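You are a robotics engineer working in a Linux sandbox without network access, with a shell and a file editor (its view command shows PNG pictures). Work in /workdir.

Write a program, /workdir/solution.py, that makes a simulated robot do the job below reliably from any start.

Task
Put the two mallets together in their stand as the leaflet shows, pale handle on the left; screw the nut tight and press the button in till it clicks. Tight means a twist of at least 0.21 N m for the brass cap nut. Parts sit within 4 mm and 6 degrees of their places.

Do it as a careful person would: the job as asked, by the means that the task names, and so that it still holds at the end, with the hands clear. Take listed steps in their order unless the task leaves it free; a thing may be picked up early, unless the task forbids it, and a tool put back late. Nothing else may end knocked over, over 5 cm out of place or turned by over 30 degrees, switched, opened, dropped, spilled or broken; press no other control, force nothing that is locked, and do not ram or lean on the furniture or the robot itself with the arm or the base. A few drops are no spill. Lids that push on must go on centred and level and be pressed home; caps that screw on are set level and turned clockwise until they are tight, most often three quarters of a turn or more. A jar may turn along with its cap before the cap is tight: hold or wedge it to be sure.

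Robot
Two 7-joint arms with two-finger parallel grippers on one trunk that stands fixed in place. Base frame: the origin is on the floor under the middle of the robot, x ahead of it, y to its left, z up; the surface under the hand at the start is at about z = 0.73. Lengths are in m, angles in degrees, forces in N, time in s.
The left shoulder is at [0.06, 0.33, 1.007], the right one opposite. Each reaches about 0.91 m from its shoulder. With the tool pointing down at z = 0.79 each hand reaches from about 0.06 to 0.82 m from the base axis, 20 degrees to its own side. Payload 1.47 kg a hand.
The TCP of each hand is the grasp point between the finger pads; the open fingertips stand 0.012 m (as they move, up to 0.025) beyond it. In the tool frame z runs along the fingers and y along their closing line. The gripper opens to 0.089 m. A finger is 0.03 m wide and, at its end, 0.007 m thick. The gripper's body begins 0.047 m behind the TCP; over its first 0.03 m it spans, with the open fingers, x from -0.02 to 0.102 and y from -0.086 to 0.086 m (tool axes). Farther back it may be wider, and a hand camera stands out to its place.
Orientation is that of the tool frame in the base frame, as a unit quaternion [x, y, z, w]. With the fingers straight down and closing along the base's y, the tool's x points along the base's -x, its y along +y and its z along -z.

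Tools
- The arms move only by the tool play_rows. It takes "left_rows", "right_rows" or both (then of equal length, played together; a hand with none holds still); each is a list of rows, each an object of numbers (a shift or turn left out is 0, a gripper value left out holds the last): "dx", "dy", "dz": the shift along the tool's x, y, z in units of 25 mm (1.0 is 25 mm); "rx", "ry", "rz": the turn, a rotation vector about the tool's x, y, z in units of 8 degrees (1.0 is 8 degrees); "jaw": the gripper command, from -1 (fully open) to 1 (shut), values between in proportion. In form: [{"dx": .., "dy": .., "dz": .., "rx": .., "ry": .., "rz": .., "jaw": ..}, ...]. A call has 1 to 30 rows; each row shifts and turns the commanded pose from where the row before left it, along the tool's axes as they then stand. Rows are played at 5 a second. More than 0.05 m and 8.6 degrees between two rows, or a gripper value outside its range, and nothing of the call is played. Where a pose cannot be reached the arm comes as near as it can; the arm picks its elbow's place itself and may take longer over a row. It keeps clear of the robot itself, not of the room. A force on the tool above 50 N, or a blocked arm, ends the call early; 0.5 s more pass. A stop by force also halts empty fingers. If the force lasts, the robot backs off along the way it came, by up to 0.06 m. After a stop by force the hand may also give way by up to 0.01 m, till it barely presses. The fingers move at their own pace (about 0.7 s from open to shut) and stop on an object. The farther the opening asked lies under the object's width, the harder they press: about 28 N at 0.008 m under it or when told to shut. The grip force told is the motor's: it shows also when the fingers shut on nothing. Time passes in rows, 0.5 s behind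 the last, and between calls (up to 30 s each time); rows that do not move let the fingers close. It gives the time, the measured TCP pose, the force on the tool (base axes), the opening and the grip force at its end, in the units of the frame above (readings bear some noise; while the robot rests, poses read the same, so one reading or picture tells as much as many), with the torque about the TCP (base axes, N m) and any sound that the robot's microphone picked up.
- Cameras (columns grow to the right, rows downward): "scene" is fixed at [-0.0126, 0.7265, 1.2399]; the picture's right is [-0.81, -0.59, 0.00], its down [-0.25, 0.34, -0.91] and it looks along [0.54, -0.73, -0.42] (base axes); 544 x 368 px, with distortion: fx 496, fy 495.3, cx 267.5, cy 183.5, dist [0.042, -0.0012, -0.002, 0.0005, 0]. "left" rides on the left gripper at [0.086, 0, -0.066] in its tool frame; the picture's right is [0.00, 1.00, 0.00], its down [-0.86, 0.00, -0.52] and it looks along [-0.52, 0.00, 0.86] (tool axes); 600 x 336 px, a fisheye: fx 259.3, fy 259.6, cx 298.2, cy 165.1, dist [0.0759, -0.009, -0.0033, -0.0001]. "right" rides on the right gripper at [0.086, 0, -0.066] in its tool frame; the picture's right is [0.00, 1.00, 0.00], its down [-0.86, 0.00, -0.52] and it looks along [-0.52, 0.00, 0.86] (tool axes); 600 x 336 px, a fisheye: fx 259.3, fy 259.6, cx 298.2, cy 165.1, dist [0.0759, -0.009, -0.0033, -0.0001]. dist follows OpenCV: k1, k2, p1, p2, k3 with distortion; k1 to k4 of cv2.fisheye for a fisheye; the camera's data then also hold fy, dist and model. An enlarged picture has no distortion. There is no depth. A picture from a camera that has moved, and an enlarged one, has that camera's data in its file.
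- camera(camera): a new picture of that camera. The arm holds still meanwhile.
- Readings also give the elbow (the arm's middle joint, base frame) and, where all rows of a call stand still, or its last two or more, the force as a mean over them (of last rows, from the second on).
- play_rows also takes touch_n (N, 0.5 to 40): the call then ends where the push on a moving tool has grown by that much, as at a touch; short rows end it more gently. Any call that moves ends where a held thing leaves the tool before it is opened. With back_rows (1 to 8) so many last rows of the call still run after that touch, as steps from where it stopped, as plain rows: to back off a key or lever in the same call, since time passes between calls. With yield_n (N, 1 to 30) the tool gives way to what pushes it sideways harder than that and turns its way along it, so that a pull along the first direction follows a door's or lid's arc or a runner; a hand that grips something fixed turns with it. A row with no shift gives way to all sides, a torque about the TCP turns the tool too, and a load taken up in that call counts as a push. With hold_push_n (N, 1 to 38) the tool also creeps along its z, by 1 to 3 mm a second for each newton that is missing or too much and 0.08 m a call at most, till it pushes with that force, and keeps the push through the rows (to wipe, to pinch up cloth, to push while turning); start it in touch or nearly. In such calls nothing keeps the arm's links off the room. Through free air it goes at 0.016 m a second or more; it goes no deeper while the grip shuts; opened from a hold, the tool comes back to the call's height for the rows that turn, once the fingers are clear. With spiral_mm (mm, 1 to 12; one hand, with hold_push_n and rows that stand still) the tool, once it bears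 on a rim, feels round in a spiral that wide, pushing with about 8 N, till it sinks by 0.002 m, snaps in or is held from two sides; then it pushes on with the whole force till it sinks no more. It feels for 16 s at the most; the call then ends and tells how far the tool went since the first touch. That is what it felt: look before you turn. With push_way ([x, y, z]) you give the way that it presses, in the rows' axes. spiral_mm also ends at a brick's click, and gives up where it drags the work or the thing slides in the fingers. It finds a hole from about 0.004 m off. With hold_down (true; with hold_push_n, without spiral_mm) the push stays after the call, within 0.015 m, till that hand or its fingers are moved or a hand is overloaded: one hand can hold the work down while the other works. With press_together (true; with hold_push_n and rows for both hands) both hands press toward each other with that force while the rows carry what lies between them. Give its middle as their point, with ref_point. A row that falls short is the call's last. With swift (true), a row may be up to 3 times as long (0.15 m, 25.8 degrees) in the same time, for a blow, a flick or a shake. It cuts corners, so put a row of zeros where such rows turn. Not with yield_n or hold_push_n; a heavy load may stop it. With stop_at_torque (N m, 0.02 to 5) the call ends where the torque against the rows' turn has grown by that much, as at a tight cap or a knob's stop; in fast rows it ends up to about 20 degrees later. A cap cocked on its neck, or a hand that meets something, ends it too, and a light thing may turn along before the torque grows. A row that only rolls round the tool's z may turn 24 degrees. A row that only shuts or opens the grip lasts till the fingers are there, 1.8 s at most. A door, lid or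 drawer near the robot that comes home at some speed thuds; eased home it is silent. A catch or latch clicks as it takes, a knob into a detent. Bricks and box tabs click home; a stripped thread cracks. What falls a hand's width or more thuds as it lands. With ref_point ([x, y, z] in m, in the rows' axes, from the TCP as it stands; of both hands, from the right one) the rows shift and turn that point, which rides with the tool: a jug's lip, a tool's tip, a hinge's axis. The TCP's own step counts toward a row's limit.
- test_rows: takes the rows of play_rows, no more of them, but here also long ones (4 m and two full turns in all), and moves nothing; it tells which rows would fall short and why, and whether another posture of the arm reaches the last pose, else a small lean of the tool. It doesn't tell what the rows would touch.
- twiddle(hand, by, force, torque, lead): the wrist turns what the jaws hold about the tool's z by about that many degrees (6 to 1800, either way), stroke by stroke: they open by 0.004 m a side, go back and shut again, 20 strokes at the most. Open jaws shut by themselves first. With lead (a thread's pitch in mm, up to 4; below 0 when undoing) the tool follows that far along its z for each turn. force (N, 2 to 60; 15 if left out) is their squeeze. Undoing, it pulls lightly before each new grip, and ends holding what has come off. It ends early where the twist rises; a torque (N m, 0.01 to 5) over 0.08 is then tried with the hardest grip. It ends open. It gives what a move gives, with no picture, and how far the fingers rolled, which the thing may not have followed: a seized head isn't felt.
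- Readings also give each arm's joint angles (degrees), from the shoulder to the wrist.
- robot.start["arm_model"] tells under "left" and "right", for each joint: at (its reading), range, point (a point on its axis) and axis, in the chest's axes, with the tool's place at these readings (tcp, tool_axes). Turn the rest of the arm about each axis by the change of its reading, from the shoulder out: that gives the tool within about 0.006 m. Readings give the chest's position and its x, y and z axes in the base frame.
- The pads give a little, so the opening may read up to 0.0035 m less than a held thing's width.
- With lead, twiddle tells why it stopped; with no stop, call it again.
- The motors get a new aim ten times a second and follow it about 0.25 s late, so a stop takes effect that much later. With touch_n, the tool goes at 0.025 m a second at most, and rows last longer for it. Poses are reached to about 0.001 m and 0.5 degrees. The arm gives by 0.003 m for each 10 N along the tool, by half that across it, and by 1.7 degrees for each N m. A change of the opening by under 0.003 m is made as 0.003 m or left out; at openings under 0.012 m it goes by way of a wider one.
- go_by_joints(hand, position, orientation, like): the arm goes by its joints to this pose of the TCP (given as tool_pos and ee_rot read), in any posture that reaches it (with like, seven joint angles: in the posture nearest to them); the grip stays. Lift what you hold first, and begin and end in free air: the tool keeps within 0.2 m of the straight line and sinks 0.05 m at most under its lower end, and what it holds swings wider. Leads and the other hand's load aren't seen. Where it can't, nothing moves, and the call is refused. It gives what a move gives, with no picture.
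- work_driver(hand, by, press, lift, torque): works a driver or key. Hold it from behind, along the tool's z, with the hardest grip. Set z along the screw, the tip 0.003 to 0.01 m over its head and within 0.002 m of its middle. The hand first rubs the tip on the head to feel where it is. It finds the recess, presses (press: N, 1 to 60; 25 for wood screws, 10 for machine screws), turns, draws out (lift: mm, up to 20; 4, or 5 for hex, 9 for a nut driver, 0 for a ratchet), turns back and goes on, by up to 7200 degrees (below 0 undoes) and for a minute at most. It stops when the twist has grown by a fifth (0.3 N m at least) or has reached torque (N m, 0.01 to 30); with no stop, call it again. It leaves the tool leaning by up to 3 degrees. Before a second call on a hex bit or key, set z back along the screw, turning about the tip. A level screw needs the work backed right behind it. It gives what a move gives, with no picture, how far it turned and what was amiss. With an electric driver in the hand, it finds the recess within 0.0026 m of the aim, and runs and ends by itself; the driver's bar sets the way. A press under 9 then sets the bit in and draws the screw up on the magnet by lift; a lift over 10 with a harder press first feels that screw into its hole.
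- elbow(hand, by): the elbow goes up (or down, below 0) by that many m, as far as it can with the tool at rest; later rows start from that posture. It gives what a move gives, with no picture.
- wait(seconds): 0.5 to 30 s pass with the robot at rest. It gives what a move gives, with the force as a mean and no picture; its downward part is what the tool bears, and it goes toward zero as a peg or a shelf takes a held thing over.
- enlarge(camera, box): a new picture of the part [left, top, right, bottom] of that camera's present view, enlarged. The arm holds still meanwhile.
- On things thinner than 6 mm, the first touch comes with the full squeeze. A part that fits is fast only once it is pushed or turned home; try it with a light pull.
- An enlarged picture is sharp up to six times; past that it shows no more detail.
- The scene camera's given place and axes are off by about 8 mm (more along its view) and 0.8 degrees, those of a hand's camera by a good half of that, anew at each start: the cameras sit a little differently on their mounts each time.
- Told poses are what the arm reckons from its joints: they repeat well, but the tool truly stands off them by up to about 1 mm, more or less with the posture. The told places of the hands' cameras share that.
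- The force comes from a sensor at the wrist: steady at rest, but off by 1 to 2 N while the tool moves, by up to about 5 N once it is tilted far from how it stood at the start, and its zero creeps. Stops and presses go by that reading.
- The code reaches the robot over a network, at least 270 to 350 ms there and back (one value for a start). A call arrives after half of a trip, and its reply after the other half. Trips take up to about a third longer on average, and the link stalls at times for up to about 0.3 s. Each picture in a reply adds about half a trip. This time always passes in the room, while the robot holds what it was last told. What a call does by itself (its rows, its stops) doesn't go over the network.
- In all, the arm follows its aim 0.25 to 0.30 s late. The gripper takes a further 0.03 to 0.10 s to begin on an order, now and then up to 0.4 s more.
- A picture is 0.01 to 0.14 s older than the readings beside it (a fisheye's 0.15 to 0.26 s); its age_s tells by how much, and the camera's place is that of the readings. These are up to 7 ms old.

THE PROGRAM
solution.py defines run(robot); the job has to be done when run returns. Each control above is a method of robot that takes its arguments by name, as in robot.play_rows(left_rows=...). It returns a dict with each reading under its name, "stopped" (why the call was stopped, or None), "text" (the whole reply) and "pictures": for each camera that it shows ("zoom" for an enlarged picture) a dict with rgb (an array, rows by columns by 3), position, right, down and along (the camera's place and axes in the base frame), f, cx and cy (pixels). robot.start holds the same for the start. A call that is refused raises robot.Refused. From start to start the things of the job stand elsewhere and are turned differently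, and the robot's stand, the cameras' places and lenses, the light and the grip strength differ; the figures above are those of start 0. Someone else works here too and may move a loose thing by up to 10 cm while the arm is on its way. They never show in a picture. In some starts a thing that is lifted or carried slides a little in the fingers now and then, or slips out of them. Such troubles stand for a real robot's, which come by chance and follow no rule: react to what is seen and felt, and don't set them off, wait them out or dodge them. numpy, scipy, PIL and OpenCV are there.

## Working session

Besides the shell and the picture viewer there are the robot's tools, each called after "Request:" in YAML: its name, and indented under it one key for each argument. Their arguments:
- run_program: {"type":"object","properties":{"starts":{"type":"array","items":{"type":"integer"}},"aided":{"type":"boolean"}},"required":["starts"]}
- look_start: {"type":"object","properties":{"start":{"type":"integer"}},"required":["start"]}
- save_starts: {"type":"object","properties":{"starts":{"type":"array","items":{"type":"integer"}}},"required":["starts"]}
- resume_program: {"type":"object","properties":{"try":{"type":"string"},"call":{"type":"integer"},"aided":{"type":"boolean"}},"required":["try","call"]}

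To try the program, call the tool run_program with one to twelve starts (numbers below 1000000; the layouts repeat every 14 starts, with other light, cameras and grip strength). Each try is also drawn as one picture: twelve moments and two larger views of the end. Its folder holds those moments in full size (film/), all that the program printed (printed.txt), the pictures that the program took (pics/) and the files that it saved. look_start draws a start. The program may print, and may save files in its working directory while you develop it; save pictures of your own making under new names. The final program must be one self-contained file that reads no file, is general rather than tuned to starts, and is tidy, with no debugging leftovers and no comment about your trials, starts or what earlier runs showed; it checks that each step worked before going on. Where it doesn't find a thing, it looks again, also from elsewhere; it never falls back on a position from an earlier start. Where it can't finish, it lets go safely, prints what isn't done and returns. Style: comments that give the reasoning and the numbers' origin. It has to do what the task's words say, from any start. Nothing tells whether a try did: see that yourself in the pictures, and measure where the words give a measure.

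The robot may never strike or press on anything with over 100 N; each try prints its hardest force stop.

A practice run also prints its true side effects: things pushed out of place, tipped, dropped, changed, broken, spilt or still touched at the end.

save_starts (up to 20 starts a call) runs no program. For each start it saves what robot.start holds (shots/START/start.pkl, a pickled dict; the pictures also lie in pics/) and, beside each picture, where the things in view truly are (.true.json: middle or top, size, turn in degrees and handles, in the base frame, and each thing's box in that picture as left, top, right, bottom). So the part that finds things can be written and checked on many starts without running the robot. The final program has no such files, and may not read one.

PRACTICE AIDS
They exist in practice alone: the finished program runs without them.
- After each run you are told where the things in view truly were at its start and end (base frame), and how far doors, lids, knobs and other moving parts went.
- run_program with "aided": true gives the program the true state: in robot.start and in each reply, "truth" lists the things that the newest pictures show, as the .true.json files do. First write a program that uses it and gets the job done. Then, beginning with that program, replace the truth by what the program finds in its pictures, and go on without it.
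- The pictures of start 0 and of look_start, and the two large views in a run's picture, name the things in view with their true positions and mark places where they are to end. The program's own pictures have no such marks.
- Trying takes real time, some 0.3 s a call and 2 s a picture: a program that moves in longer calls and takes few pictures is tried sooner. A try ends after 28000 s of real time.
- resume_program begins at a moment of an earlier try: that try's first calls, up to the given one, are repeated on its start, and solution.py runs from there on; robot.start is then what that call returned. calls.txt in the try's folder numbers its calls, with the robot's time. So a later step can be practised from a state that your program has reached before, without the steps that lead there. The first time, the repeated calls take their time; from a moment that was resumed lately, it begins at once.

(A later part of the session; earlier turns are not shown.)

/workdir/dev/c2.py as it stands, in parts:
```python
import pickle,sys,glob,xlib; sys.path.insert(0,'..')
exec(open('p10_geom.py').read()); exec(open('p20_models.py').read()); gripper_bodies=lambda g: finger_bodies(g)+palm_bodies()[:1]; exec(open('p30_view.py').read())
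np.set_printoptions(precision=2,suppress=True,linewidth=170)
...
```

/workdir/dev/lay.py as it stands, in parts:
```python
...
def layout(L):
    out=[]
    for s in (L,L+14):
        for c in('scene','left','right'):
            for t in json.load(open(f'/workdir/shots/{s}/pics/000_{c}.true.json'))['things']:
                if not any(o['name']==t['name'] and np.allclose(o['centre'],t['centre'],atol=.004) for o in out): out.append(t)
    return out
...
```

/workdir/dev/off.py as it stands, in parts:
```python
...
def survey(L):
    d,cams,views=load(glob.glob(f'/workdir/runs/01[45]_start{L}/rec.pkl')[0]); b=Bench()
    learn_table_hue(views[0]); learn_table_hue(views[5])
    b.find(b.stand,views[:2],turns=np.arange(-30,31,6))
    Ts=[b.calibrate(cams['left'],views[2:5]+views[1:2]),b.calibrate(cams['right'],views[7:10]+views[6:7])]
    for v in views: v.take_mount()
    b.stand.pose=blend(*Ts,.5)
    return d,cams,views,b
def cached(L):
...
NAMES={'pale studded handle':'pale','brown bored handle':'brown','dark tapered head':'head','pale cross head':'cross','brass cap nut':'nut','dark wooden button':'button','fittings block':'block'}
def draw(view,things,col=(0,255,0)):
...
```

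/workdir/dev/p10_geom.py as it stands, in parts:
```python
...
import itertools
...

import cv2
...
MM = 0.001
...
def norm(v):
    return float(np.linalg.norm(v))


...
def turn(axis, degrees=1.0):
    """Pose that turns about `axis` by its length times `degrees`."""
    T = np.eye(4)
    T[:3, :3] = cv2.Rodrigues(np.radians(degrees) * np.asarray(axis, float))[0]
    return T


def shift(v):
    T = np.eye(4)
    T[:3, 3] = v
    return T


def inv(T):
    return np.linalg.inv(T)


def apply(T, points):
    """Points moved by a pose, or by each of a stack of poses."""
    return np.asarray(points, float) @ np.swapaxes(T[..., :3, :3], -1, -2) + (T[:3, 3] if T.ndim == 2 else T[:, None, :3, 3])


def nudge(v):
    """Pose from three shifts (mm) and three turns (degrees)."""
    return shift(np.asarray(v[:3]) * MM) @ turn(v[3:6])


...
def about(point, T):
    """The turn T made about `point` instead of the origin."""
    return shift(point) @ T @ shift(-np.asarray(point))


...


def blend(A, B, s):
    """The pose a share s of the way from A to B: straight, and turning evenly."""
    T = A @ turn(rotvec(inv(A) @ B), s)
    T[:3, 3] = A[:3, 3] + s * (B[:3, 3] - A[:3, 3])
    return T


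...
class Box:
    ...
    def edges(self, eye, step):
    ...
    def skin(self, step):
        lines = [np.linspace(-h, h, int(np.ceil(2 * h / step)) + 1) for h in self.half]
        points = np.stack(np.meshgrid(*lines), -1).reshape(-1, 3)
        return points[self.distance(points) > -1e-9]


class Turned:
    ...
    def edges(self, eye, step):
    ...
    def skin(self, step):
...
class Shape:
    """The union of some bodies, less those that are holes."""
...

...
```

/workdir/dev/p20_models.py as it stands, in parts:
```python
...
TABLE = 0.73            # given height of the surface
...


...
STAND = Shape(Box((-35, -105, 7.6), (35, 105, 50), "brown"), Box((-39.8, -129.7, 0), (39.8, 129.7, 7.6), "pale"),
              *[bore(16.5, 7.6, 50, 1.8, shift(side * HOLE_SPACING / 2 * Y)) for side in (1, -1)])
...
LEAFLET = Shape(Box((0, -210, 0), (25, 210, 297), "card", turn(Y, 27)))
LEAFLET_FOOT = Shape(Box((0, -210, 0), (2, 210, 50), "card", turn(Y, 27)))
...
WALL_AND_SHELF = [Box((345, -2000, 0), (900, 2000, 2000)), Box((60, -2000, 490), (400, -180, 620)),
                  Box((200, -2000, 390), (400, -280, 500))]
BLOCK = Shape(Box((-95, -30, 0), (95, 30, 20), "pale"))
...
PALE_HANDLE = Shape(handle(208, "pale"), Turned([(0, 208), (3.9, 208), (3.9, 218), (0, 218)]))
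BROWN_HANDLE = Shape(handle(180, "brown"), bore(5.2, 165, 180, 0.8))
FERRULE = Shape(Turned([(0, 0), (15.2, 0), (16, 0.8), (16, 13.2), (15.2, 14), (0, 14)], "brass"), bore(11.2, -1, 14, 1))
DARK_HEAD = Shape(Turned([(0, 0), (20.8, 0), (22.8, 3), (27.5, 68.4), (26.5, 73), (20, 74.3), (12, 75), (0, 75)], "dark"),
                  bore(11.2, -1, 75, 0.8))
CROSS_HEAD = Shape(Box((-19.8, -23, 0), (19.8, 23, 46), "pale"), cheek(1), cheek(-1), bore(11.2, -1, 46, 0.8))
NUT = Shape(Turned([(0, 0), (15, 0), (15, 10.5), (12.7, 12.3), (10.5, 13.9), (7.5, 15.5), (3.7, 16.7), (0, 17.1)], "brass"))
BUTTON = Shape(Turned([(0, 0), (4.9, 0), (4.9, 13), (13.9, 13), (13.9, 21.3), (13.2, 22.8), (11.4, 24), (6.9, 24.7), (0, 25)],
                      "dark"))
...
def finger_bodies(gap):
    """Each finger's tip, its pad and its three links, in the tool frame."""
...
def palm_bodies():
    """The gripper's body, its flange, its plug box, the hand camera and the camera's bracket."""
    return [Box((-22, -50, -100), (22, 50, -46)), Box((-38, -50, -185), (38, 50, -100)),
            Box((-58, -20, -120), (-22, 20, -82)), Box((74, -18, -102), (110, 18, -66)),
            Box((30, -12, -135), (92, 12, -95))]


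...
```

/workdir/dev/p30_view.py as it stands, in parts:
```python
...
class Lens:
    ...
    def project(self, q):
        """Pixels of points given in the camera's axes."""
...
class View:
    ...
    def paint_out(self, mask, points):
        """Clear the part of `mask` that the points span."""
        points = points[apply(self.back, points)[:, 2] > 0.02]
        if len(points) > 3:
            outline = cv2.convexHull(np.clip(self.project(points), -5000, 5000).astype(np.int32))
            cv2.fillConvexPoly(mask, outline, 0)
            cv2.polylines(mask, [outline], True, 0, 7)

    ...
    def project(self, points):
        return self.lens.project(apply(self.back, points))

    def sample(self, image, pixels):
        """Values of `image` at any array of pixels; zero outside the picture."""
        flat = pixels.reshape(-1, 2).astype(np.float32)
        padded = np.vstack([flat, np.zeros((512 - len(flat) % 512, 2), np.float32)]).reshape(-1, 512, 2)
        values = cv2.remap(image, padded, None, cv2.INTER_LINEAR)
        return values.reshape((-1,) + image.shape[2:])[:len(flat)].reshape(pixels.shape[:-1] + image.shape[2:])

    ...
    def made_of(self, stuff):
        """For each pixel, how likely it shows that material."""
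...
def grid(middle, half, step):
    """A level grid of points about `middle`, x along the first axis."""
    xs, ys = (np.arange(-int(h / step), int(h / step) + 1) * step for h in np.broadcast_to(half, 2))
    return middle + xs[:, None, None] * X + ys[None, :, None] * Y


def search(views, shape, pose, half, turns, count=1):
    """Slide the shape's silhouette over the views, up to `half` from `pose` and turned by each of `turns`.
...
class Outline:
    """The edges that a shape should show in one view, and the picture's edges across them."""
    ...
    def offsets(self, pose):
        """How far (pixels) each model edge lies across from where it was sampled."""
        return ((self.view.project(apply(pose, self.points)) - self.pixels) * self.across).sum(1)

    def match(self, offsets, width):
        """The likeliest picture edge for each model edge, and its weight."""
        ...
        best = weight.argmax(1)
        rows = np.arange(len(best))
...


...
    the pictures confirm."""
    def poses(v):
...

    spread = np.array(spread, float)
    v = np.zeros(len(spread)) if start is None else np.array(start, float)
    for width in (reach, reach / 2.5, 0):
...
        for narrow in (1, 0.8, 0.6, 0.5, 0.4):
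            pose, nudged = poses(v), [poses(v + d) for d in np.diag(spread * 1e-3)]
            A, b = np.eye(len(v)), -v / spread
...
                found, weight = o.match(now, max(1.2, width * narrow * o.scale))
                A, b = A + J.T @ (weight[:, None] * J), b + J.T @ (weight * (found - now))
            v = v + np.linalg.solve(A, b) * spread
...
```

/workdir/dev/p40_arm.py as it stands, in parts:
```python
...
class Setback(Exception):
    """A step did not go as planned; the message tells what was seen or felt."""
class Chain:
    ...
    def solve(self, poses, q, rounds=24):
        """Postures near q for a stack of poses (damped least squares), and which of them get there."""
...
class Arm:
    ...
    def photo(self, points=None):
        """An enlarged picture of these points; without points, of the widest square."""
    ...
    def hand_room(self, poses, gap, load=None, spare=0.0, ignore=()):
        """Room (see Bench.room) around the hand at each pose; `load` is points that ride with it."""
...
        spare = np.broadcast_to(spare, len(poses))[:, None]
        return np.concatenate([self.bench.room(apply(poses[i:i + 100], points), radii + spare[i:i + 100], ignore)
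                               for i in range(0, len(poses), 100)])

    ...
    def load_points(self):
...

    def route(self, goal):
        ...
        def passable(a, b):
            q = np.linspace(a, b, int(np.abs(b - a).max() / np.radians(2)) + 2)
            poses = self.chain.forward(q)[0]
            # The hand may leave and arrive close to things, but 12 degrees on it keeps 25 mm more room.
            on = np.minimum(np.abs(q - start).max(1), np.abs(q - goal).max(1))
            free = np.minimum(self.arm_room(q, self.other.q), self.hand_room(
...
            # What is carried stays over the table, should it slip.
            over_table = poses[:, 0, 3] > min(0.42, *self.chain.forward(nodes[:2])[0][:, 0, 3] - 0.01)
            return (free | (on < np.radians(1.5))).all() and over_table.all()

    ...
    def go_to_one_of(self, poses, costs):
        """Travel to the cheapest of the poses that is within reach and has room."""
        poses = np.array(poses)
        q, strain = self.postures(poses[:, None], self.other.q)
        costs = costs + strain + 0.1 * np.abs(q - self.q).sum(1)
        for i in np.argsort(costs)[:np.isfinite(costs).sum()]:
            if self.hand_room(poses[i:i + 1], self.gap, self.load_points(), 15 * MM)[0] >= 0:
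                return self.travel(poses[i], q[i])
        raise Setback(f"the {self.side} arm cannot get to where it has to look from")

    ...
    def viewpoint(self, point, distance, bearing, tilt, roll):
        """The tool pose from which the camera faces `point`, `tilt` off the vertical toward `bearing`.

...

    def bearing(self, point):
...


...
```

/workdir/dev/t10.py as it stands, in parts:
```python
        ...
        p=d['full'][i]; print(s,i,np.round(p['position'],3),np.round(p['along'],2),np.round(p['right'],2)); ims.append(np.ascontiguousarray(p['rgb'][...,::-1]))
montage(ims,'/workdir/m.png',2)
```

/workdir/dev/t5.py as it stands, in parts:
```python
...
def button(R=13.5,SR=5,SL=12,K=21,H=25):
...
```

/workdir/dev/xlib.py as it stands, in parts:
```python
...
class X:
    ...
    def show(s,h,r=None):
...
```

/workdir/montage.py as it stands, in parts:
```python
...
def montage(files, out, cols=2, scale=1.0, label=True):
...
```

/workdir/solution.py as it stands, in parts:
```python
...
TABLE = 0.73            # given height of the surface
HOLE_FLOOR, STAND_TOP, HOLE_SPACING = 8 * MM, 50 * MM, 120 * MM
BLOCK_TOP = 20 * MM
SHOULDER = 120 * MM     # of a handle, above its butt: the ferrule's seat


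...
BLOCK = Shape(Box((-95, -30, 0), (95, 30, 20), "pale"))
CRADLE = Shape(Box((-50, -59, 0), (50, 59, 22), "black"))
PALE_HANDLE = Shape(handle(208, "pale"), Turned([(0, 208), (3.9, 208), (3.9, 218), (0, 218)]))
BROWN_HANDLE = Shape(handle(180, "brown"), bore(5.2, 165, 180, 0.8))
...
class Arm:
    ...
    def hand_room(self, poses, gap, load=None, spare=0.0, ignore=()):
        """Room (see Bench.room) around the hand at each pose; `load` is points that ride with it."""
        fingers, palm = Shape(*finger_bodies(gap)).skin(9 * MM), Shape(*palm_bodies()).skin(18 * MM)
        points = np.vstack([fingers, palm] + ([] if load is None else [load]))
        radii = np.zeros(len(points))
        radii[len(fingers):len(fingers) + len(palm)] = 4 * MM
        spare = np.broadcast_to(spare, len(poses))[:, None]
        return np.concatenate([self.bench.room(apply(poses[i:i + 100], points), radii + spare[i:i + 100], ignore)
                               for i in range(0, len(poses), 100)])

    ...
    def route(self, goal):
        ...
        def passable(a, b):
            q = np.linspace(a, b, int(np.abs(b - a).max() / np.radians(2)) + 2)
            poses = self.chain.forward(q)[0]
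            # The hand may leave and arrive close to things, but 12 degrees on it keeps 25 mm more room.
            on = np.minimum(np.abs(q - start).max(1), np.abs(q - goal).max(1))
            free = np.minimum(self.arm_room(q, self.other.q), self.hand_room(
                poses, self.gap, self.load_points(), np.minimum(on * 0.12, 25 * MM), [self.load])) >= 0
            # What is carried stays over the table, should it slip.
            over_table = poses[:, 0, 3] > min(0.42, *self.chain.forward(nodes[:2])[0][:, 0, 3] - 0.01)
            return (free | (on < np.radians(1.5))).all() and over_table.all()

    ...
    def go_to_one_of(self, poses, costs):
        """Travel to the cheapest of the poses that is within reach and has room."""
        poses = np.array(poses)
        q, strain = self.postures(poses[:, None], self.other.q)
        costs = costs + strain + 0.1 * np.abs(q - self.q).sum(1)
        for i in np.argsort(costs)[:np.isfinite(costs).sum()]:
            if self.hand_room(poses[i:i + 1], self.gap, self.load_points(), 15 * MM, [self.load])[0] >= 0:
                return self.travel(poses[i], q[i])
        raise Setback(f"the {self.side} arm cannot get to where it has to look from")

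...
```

```bash
cd /workdir/dev; python3 - <<'EOF'
s=open('p10_geom.py').read()
s=s.replace('import itertools\n','import functools\nimport itertools\nfrom collections import namedtuple\n')
s=s.replace('''def blend(A, B, s):''','''def yawed(pose, point, degrees):
    """The pose turned about the vertical through `point` of its own frame."""
    return about(apply(pose, point), turn(Z, degrees)) @ pose


def blend(A, B, s):''')
s=s.rstrip()+'''


Placed = namedtuple("Placed", "shape pose")
'''
open('p10_geom.py','w').write(s)

s=open('p20_models.py').read()
s=s.replace('''HOLE_FLOOR, STAND_TOP, HOLE_SPACING = 8 * MM, 50 * MM, 120 * MM
BLOCK_TOP = 20 * MM
SHOULDER = 120 * MM     # of a handle, above its butt: the ferrule's seat
''','''HOLE_FLOOR, STAND_TOP, HOLE_SPACING = 7.6 * MM, 50 * MM, 120 * MM
BLOCK_TOP, CRADLE_RISE = 20 * MM, 11.5 * MM
''')
s=s.replace('''CRADLE = Shape(Box((-50, -59, 0), (50, 59, 22), "black"))
''','''# The half of the cradle that lies under one handle, in that handle's frame.
CRADLE = Shape(Box((5, -36, 20), (27, 36, 120)))
''')
s+='''

@functools.cache
def hand_skin(gap_mm):
    """Points on the hand, and how far off each is to be kept: the palm's are coarse, and its form less sure."""
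    fingers, palm = Shape(*finger_bodies(gap_mm * MM)).skin(9 * MM), Shape(*palm_bodies()).skin(18 * MM)
    return np.vstack([fingers, palm]), np.repeat([0, 4 * MM], [len(fingers), len(palm)])
'''
open('p20_models.py','w').write(s)

s=open('p30_view.py').read()
i=s.index('def fit(views')
s=s[:i]+'''def fit(views, things, move, spread, reach, others=(), start=None):
    """Fit move(v), by which the things have moved together (or one move for each view), to edges up to `reach`
    off; v has the prior deviations `spread`. Returns v, and for each thing the share of its visible edges that
    the pictures confirm."""
    def poses(v):
        return np.broadcast_to(move(v), (len(views), 4, 4))[:, None] @ np.array([t.pose for t in things])

    spread = np.array(spread, float)
    v = np.zeros(len(spread)) if start is None else np.array(start, float)
    for width in (reach, reach / 2.5, 0):
        outlines = {}
        for i, row in enumerate(poses(v)):
            placed = [Placed(t.shape, T) for t, T in zip(things, row)]
            for k, t in enumerate(placed):
                outline = Outline(views[i], t.shape, t.pose, 2 * width, [*others, *placed[:k], *placed[k + 1:]])
                if len(outline.points) > 12:
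                    outlines[i, k] = outline
        for narrow in (1, 0.8, 0.6, 0.5, 0.4):
            pose, nudged = poses(v), [poses(v + d) for d in np.diag(spread * 1e-3)]
            A, b = np.eye(len(v)), -v / spread
            for key, o in outlines.items():
                now = o.offsets(pose[key])
                J = np.array([o.offsets(T[key]) - now for T in nudged]).T * 1e3
                found, weight = o.match(now, max(1.2, width * narrow * o.scale))
                A, b = A + J.T @ (weight[:, None] * J), b + J.T @ (weight * (found - now))
            v = v + np.linalg.solve(A, b) * spread
    pose, support = poses(v), [[] for _ in things]
    for (i, k), o in outlines.items():
        support[k] += list(o.match(o.offsets(pose[i, k]), max(1.2, 0.35 * MM * o.scale))[1])
    return v, np.array([np.mean(weights or 0) for weights in support])
'''
open('p30_view.py','w').write(s)

s=open('p40_arm.py').read()
s=s.replace('''        fingers, palm = Shape(*finger_bodies(gap)).skin(9 * MM), Shape(*palm_bodies()).skin(18 * MM)
        points = np.vstack([fingers, palm] + ([] if load is None else [load]))
        radii = np.zeros(len(points))
        radii[len(fingers):len(fingers) + len(palm)] = 4 * MM
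''','''        points, radii = hand_skin(round(gap / MM))
        if load is not None:
            points, radii = np.vstack([points, load]), np.r_[radii, np.zeros(len(load))]
''')
s=s.replace('''poses, self.gap, self.load_points(), np.minimum(on * 0.12, 25 * MM), [self.load])) >= 0''','''poses, self.gap, self.load_points(), np.minimum(on * 0.12, 25 * MM))) >= 0''')
s=s.replace('''self.load_points(), 15 * MM, [self.load])[0] >= 0''','''self.load_points(), 15 * MM)[0] >= 0''')
open('p40_arm.py','w').write(s)
EOF
cat > p50_bench.py <<'EOF'


# ---------------------------------------------------------------------------
# The things on the bench: finding them, and keeping clear of them
# ---------------------------------------------------------------------------
SURE = 0.9              # the least mark (see Bench.examine) that is taken for the thing itself


def resting(shape, lie, floor=0.0):
    """The pose of a shape turned by `lie`, with its middle over the origin, on a floor that high over the table."""
    T = lie @ shift(-shape.middle)
    return shift((TABLE + floor - apply(T, shape.hull)[:, 2].min()) * Z) @ T


class Thing:
    """It looks the same after a turn by `period` about its z (0: after any), and is searched for by the shape
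    `mark`. The hand keeps `berth` off it, and likes to keep more. `pose` is None while its place is not known."""

    def __init__(self, name, shape, period=0, berth=1.5 * MM, mark=None):
        self.name, self.shape, self.period, self.berth = name, shape, period, berth
        self.mark, self.pose = mark or shape, None

    @property
    def middle(self):
        return apply(self.pose, self.shape.middle)

    def points(self):
        return apply(self.pose, self.shape.hull)

    def distance(self, points):
        return self.shape.distance(apply(inv(self.pose), points))

    def turns_matter(self, pose):
        return bool(self.period) or abs(pose[2, 2]) < 0.95


class Part(Thing):
    """A part of a mallet. It is gripped between the two heights `zone`, where it is `width` wide (mm).
    `tilts` are the tilts of its axis at which it can lie at rest, the usual one first."""

    def __init__(self, name, shape, zone, width, tilts, period=0):
        super().__init__(name, shape, period)
        self.width, self.grip_at = width * MM, np.mean(zone) * MM * Z
        # Where the pads can bear, seen along the closing line: on a line, or on the cross head's flat faces.
        self.bearing = grid(np.zeros(3), (17 * MM * bool(period), np.ptp(zone) / 2 * MM), 2 * MM).reshape(-1, 3)[:, [0, 2, 1]]
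        self.lies, self.planes = [turn(Y, tilt) for tilt in tilts], [np.eye(4)]
        if period:
            # The cross head can also lie with its bore level, and is then taken by its bored faces.
            self.lies.append(turn(X, 90))
            self.planes.append(turn(X, -90))


class Bench:
    # What the cameras search: the part of the table that the arms can reach.
    MIDDLE, HALF = np.array([0.64, 0.0, TABLE]), np.array([0.27, 0.58])
    CELL = 8 * MM

    def __init__(self):
        self.stand, self.block = Thing("stand", STAND, 180), Thing("fittings block", BLOCK, 180)
        # The leaflet is found by its lowest 50 mm, which look alike from anywhere; it is light, so keep well off.
        self.leaflet = Thing("leaflet", LEAFLET, 360, 6 * MM, LEAFLET_FOOT)
        self.pale = Part("pale handle", PALE_HANDLE, (132, 164), 22, [90])
        self.brown = Part("brown handle", BROWN_HANDLE, (132, 164), 22, [90])
        self.cradles = {handle: Thing("cradle", CRADLE) for handle in (self.pale, self.brown)}
        self.ferrules = [Part(f"{which} ferrule", FERRULE, (1, 13), 32, [0, 90]) for which in ("first", "second")]
        self.head = Part("dark head", DARK_HEAD, (38, 62), 55, [0, 86, 180])
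        self.nut = Part("cap nut", NUT, (0.5, 10.5), 30, [0, 90, 180])
        self.cross = Part("cross head", CROSS_HEAD, (6, 40), 46, [0, 90], 180)
        self.button = Part("button", BUTTON, (13, 22), 27.8, [0, 55, 90, 180])
        self.parts = [self.pale, self.brown, *self.ferrules, self.head, self.nut, self.cross, self.button]
        self.things = [self.stand, self.leaflet, self.block, *self.cradles.values(), *self.parts]
        # Until the table has been seen, anything up to 0.12 m high may be on it, and the leaflet at its back.
        cells = grid(self.MIDDLE, self.HALF, self.CELL)
        self.set_clutter(np.where(cells[..., 0] > 0.7, 0.27, 0.12))
        self.bare = np.zeros(cells.shape[:2], bool)

    def known(self, but=()):
        return [t for t in self.things if t.pose is not None and t not in but]

    def holder(self, points):
        """The stand or the block, if the body with these points rests on it."""
        under = np.r_[points[:, :2].mean(0), points[:, 2].min() - 3 * MM]
        return next((t for t in (self.stand, self.block) if t.pose is not None and t.distance(under) < 0), None)

    # --- room
    def set_clutter(self, heights):
        """Keep the distance to the nearest unnamed thing for each cell of the space over the table."""
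        taken = np.pad(heights[..., None] > np.arange(48) * self.CELL, ((10, 10), (10, 10), (0, 0)))
        self.clutter = (ndimage.distance_transform_edt(~taken) - 0.5) * self.CELL if taken.any() else np.ones(taken.shape)
        self.corner = self.MIDDLE - np.r_[(np.array(taken.shape[:2]) - 1) / 2 * self.CELL, 0]

    def to_clutter(self, points):
        cell = np.clip(np.round((points - self.corner) / self.CELL).astype(int), 0, np.array(self.clutter.shape) - 1)
        return self.clutter[tuple(np.moveaxis(cell, -1, 0))]

    def room(self, points, radii, ignore=()):
        """For each set of balls: below 0 if one comes too near to something, else up to 1 for ample room."""
        radii = np.broadcast_to(radii, points.shape[:2])
        # Fingertips are meant to come within 2 mm of the table; from all else 12 mm beyond its berth is ample.
        shares = [(points[..., 2] - radii - TABLE).min(1) / (0.5 * MM) - 1, (self.to_clutter(points) - radii).min(1) / (12 * MM)]
        # Until the stand is found, take the wall and the shelf to be as near as they can be.
        at_stand = points - (self.MIDDLE - 0.07 * X + 0.17 * Y if self.stand.pose is None else self.stand.pose[:3, 3])
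        shares += [(box.distance(apply(box.back, at_stand)) - radii).min(1) / (30 * MM) for box in WALL_AND_SHELF]
        for thing in self.known(ignore):
            gap = np.sqrt(((points - thing.middle) ** 2).sum(2)) - thing.shape.radius - radii
            near = gap < thing.berth + 12 * MM
            gap[near] = thing.distance(points[near]) - radii[near]
            shares.append((gap.min(1) - thing.berth) / (12 * MM))
        worst = np.min(shares, 0)
        return np.where(worst < 0, worst, np.sqrt(np.clip(shares, 0, 1).prod(0)))

    def map_clutter(self, views):
        """Space is empty where a camera sees the table through it. What is left over, named things apart,
        is clutter; that covers whatever else lies about."""
        cells = grid(self.MIDDLE, self.HALF, self.CELL)
        levels = cells[:, :, None] + np.arange(34)[:, None] * self.CELL * Z
        empty, other = np.zeros(levels.shape[:3], bool), np.zeros(cells.shape[:2], bool)
        for view in views:
            unnamed = view.free.copy()
            for thing in self.known():
                view.paint_out(unnamed, thing.points())
            pixels = view.project(levels)
            empty |= view.sample(view.made_of("table") * view.free, pixels) > 0.5
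            other |= view.sample(unnamed, pixels[:, :, 0]) > 0.99
        self.bare = empty[..., 0]
        top = cv2.fillConvexPoly(np.zeros(other.shape, np.uint8), cv2.convexHull(np.argwhere(self.bare)[:, ::-1]), 1)
        foot = ndimage.binary_opening(other & ~self.bare & ndimage.binary_erosion(top, iterations=2), np.ones((2, 2)))
        self.set_clutter(foot * np.cumprod(~empty, 2).sum(2) * self.CELL)

    # --- finding
    def can_be_at(self, thing, pose):
        """A thing is not inside another one, and a raised one has its holder under it."""
        points = apply(pose, thing.shape.hull)
        if thing not in self.cradles and points[:, 2].min() > TABLE + 4 * MM and not self.holder(points):
            return False
        # The handles lie sunk into the cradle.
        return all(t.distance(points).min() > -4 * MM for t in self.known([thing, *self.cradles.values()]))

    def examine(self, thing, views, pose, half=15 * MM):
        """Match the thing near `pose`, by colour and then by edges. Returns a mark up to 2, and its pose."""
        turning = thing.turns_matter(pose)
        score, pose = search(views, thing.mark, pose, half, np.arange(-9, 10, 3) if turning else [0])[0]

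        def move(v):
            return about(apply(pose, thing.mark.middle), nudge(v))

        reach = 10 if thing is self.leaflet else 2.5
        v, support = fit(views, [Placed(thing.shape, pose)], move, (reach, reach, 0.1, 0.05, 0.05, 2 if turning else 0.01),
                         reach * MM, self.known([thing, *self.cradles.values()]))
        return 2 * np.sqrt(max(score, 0) * support[0]), move(v) @ pose

    def candidates(self, thing, views, rest, turns=None, over=None):
        """Marked poses of the thing, lying as in `rest`, on the table or `over` a holder."""
        middle, half = (self.MIDDLE, self.HALF) if over is None else (over.middle, np.ptp(over.points(), axis=0)[:2] / 2)
        if turns is None:
            turns = np.arange(0, max(thing.period or 360 * thing.turns_matter(rest), 1), 12)
        leads = [pose for score, pose in search(views, thing.mark, shift(middle * [1, 1, 0]) @ rest, half, turns, 8)
                 if score > 0.15 and all(t.distance(apply(pose, thing.mark.middle)) > 0 for t in self.known([thing]))][:3]
        if not thing.period and thing.turns_matter(rest):
            # Coarsely, a lying part looks much the same either way round.
            leads += [yawed(pose, thing.shape.middle, 180) for pose in leads]
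        return [self.examine(thing, views, pose) for pose in leads]

    def adopt(self, found):
        """Give places to things from (mark, pose, thing), the best matches first, so look-alikes sort themselves out."""
        for mark, pose, thing in sorted(found, key=lambda f: -f[0]):
            if mark > SURE and thing.pose is None and self.can_be_at(thing, pose):
                thing.pose = pose
                if thing in self.cradles and thing.points()[:, 2].min() > TABLE + CRADLE_RISE / 2:
                    self.cradles[thing].pose = pose

    def find(self, thing, views, turns=None):
        """Look for a thing that stands on the table."""
        thing.pose = None
        self.adopt([(*f, thing) for f in self.candidates(thing, views, shift(TABLE * Z), turns)])

    def find_parts(self, parts, views, fallen):
        """Look for these parts on the table and on what stands there; if they may have `fallen`, in every lie."""
        found = []
        for part in parts:
            floors = [(0, None), (BLOCK_TOP, self.block), (HOLE_FLOOR, self.stand)] + [(STAND_TOP, self.stand)] * fallen
            if part in self.cradles:
                floors = [(0, None), (CRADLE_RISE, None)]
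            for lie, (floor, over) in itertools.product(part.lies if fallen else part.lies[:1], floors):
                if over is None or over.pose is not None:
                    found += [(*f, part) for f in self.candidates(part, views, resting(part.shape, lie, floor), over=over)]
        self.adopt(found)

    def calibrate(self, camera, views):
        """Find the camera's true place on its mount from views of the stand. Returns the stand's pose."""
        stand, marks = self.stand.pose, np.array([[0, -0.06, STAND_TOP], [0, 0.06, STAND_TOP]])
        # The mount is off by about 5 mm and 0.5 degrees, the stand stands level on the table,
        # and each told pose is off by some 0.4 mm.
        spread = np.r_[[5] * 3, [0.5] * 3, 10, 10, 0.7, 0.05, 0.05, 3, [0.4] * 3 * len(views)]

        def place(v):
            return np.array([view.pose @ inv(view.told @ nudge(v[:6]) @ shift(v[12 + 3 * i:15 + 3 * i] * MM))
                             for i, view in enumerate(views)]) @ stand @ nudge(v[6:12])

        seen = [view.project(apply(search([view], STAND, stand, 25 * MM, np.arange(-4, 4.1, 1))[0][1], marks)) for view in views]

        def misfit(v):
            pixels = [view.project(apply(T, marks)) - s for view, T, s in zip(views, place(v), seen)]
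            return np.r_[np.ravel(pixels) / 4, v / spread]

        start = least_squares(misfit, np.zeros(len(spread)), loss="soft_l1").x
        v, support = fit(views, [Placed(STAND, np.eye(4))], place, spread, 3 * MM, start=start)
        if support[0] < 0.4:
            raise Setback("the stand's edges do not match the pictures")
        camera.mount = nudge(v[:6])
        return stand @ nudge(v[6:12])


def learn_table_hue(view):
    """The commonest hue over the work area is the table's."""
    pixels = view.project(grid(Bench.MIDDLE, Bench.HALF, 4 * MM)).reshape(-1, 2)
    hues = view.sample(view.hue(), pixels)[view.sample(view.free, pixels) > 0.99]
    # It is also the least red thing there, so climb to the peak from that side.
    hue = np.median(hues[hues[:, 0] < np.percentile(hues[:, 0], 25)], 0)
    for _ in range(5):
        hue = hues[np.linalg.norm(hues - hue, axis=1) < 0.05].mean(0)
    view.camera.table_hue = hue


def overlook(arm, point, height=0.43):
    """A wide picture straight down on a point of the table, or as straight as the arm manages."""
    options = list(itertools.product((0, 10, 20, 30, 40), (height, height - 0.05), (-20, 0, 20)))
    arm.go_to_one_of([arm.viewpoint(point, distance, arm.bearing(point), tilt, roll) for tilt, distance, roll in options],
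                     np.array([tilt / 10 + (height - distance) * 10 + abs(roll) / 50 for tilt, distance, roll in options]))
    view = arm.photo()
    if arm.camera.table_hue is None:
        learn_table_hue(view)
    return view


def circle_stand(arm, bench):
    """Pictures of the stand with the camera rolled and leaning various ways: only so do its errors show."""
    point, views = bench.stand.middle, []
    options = list(itertools.product((0.27, 0.32, 0.37), range(-75, 76, 25), range(0, 51, 10), (-30, -15, 0, 15, 30)))
    # The wrist has room for a half turn toward the arm's own side only.
    for side, tilt, roll in ((-50, 30, 0), (0, 10, 90), (50, 35, 170)):
        side, roll = side * arm.outward, roll * arm.outward
        arm.go_to_one_of(
            [arm.viewpoint(point, d, arm.bearing(point) + s, t, roll + r + s) for d, s, t, r in options],
            np.array([(d - 0.27) * 15 + abs(s - side) / 30 + abs(t - tilt) / 15 + abs(r) / 25 for d, s, t, r in options]))
        views.append(arm.photo(bench.stand.points()))
    return views
EOF
python3 - <<'EOF'
s=open('/workdir/dev/off.py').read()
s=s.replace("b.stand.pose,m=b.find(b.stand,views[:2],turns=np.arange(-30,31,6))","b.find(b.stand,views[:2],turns=np.arange(-30,31,6))")
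s=s.replace(",'handle cradle':'cradle'","")
open('/workdir/dev/off.py','w').write(s)
EOF
cat > t12.py <<'EOF'
from off import *
for L in map(int,sys.argv[1:]):
    d,cams,views,b=cached(L); t0=time.time(); tr=layout(L); over=[views[i] for i in (0,1,5,6)]
    b.find(b.leaflet,over,turns=np.arange(-24,25,4)); b.find(b.block,over); line=[f'L{L}']
    F=[]; ad=b.adopt
    def adopt(found): F.extend(found); ad(found)
    b.adopt=adopt; b.find_parts(b.parts,over,False); b.map_clutter(over)
    for t in b.parts:
        c=[np.array(x['centre']) for x in tr if (NAMES.get(x['name']) and getattr(b,NAMES[x['name']]) is t) or (x['name']=='brass ferrule' and t in b.ferrules)]
        err=lambda T:min(norm(apply(T,t.shape.middle)-k) for k in c)*1000
        m=max([f[0] for f in F if f[2] is t and f[1] is t.pose],default=0); w=max([f[0] for f in F if f[2] is t and err(f[1])>25],default=0)
        line.append(f'{t.name.split()[0][:5]} {m:.2f}({w:.2f})/{err(t.pose) if t.pose is not None else -1:.1f}')
    print(' '.join(line),f'{time.time()-t0:.0f}s',flush=True)
    h=(b.clutter<0).sum(2)[10:-10,10:-10]; im=np.dstack([b.bare*70,b.bare*70+0*h,np.where(h>0,np.clip(100+h*10,0,255),0)]).astype(np.uint8)[::-1,::-1]
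    cv2.imwrite(f'/tmp/cl{L}.png',cv2.resize(im,None,fx=2.5,fy=2.5,interpolation=cv2.INTER_NEAREST))
    if len(sys.argv)==2: montage([draw(v,b.things) for v in over],'/workdir/m.png',2)
EOF
export OMP_NUM_THREADS=1; (python3 t12.py 0 1 2 3 4 5 6 > /tmp/a.txt 2>&1 & python3 t12.py 7 8 9 11 12 13 > /tmp/b.txt 2>&1; wait); cat /tmp/a.txt /tmp/b.txt; python3 ../montage.py ../m.png 3 1 /tmp/cl{0,1,2,3,4,5,6,7,8,9,11,12}.png
```

```text
L0 pale 1.46(0.00)/0.8 brown 1.56(0.00)/0.9 first 1.50(0.92)/0.8 secon 1.50(0.92)/0.8 dark 1.23(0.00)/0.7 cap 1.50(1.12)/1.2 cross 1.38(0.62)/1.1 butto 1.40(0.65)/2.1 23s
L1 pale 1.56(0.74)/1.1 brown 1.60(0.00)/0.6 first 1.49(0.90)/1.5 secon 1.49(0.90)/1.5 dark 0.00(0.00)/-1.0 cap 1.56(1.12)/0.8 cross 1.40(0.59)/0.6 butto 1.36(0.00)/0.8 17s
L2 pale 1.20(0.65)/1.5 brown 1.54(0.77)/1.1 first 1.34(0.95)/1.4 secon 1.34(0.95)/1.4 dark 1.22(0.00)/0.7 cap 1.53(1.07)/1.5 cross 1.50(0.58)/0.9 butto 1.59(0.67)/0.7 17s
L3 pale 1.11(0.00)/1.9 brown 1.45(0.77)/2.0 first 1.36(0.93)/1.2 secon 1.36(0.93)/1.2 dark 1.25(0.00)/1.3 cap 1.55(1.06)/1.8 cross 1.35(0.63)/0.5 butto 1.63(0.61)/1.1 24s
L4 pale 1.53(0.87)/1.4 brown 1.54(0.88)/0.8 first 1.31(0.92)/1.1 secon 1.31(0.92)/1.1 dark 1.11(0.00)/0.6 cap 1.35(1.00)/0.8 cross 1.37(0.62)/0.6 butto 1.44(0.00)/0.9 19s
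L5 pale 1.39(0.00)/0.8 brown 1.39(0.67)/0.6 first 1.27(0.99)/0.5 secon 1.27(0.99)/0.5 dark 1.23(0.00)/0.8 cap 1.32(1.01)/0.6 cross 1.31(0.55)/0.9 butto 1.61(0.53)/0.6 20s
L6 pale 1.11(0.81)/0.7 brown 1.29(0.83)/2.3 first 1.26(1.06)/1.2 secon 1.26(1.06)/1.2 dark 1.28(0.00)/0.8 cap 1.64(0.98)/1.3 cross 1.45(0.58)/1.0 butto 1.19(0.51)/1.6 19s
L7 pale 1.55(0.00)/0.7 brown 1.52(0.68)/0.4 first 1.41(0.91)/1.5 secon 1.41(0.91)/1.5 dark 1.22(0.00)/0.7 cap 1.25(1.11)/1.2 cross 1.32(0.60)/0.9 butto 1.30(0.43)/0.7 23s
L8 pale 1.68(0.78)/0.6 brown 1.62(0.68)/0.7 first 1.27(0.90)/0.7 secon 1.27(0.90)/0.7 dark 1.22(0.27)/1.1 cap 1.40(1.04)/1.4 cross 1.42(0.62)/0.7 butto 1.36(1.07)/0.6 18s
L9 pale 1.51(0.79)/1.1 brown 1.49(0.74)/1.2 first 1.54(0.95)/0.8 secon 1.54(0.95)/0.8 dark 1.19(0.00)/0.3 cap 1.59(1.13)/0.9 cross 1.41(0.55)/0.5 butto 1.49(0.48)/0.9 18s
L11 pale 1.60(0.93)/1.1 brown 1.49(0.75)/0.9 first 1.40(0.94)/0.3 secon 1.40(0.94)/0.3 dark 1.20(0.35)/0.8 cap 1.50(1.05)/0.6 cross 1.42(0.67)/0.5 butto 1.44(1.13)/0.9 19s
L12 pale 1.58(0.87)/2.0 brown 1.52(0.86)/1.5 first 1.38(0.94)/1.0 secon 1.38(0.94)/1.0 dark 1.28(0.26)/1.2 cap 1.48(1.05)/0.6 cross 1.40(0.62)/1.5 butto 1.36(1.23)/1.8 26s
L13 pale 1.57(0.76)/1.8 brown 1.58(0.71)/1.4 first 1.40(0.90)/1.1 secon 1.40(0.90)/1.1 dark 1.26(0.17)/0.6 cap 1.48(1.11)/3.0 cross 1.24(0.63)/2.6 butto 1.27(0.54)/1.1 21s
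```

View /workdir/m.png

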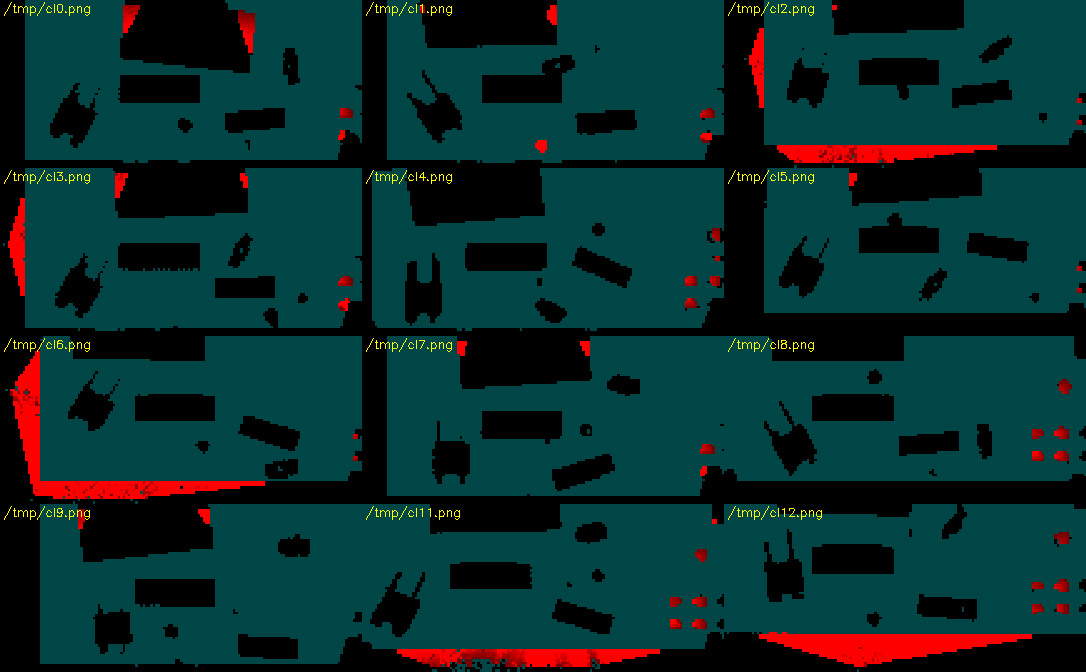

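```bash
cd /workdir/dev; python3 - <<'EOF'
s=open('p50_bench.py').read()
s=s.replace('''        self.bare = empty[..., 0]
''','''        # Specks of the floor can have the table's hue; the table is the one large patch.
        patches = ndimage.label(ndimage.binary_opening(empty[..., 0], np.ones((3, 3))))[0]
        self.bare = empty[..., 0] & ndimage.binary_fill_holes(patches == 1 + np.bincount(patches.ravel(), minlength=2)[1:].argmax())
''')
open('p50_bench.py','w').write(s)
EOF
cat > t13.py <<'EOF'
from off import *
ims=[]
for L in map(int,sys.argv[1:]):
    d,cams,views,b=cached(L); over=[views[i] for i in (0,1,5,6)]
    b.find(b.block,over)
    for fl,ov in ((0,None),(HOLE_FLOOR,b.stand)):
      for m,T in b.candidates(b.button,over,resting(BUTTON,np.eye(4),fl),over=ov):
        if m<0.8: continue
        sc=search(over,BUTTON,T,3*MM,[0])[0][0]; print(L,round(m,2),'score %.2f support %.2f'%(sc,(m/2)**2/sc),T[:3,3])
        b.button.pose=T; v=min(over,key=lambda v:norm(v.project(T[:3,3])-300)); u=np.round(v.project(b.button.middle)).astype(int)
        im=np.pad(draw(v,[b.button]),((30,30),(30,30),(0,0)))[u[1]:u[1]+60,u[0]:u[0]+60]; ims.append(cv2.resize(im,None,fx=3,fy=3,interpolation=cv2.INTER_NEAREST)); b.button.pose=None
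montage(ims,'/workdir/m.png',6)
EOF
OMP_NUM_THREADS=1 python3 t13.py 6 7 8 11 12 13
```

```text
6 0.98 score 0.44 support 0.55 [ 0.6598 -0.1014  0.73  ]
6 1.19 score 0.52 support 0.68 [ 0.6594 -0.1011  0.7376]
7 1.3 score 0.55 support 0.77 [ 0.573  -0.0145  0.73  ]
8 1.36 score 0.68 support 0.69 [ 0.4792 -0.0879  0.73  ]
8 1.07 score 0.62 support 0.46 [ 0.5242 -0.5779  0.73  ]
11 1.44 score 0.65 support 0.80 [ 0.6493 -0.0813  0.73  ]
11 1.13 score 0.67 support 0.48 [ 0.5248 -0.5763  0.73  ]
12 1.36 score 0.61 support 0.75 [ 0.8101 -0.0187  0.73  ]
12 1.23 score 0.63 support 0.61 [ 0.5757 -0.5778  0.73  ]
13 1.27 score 0.64 support 0.63 [ 0.4937 -0.0356  0.73  ]
```

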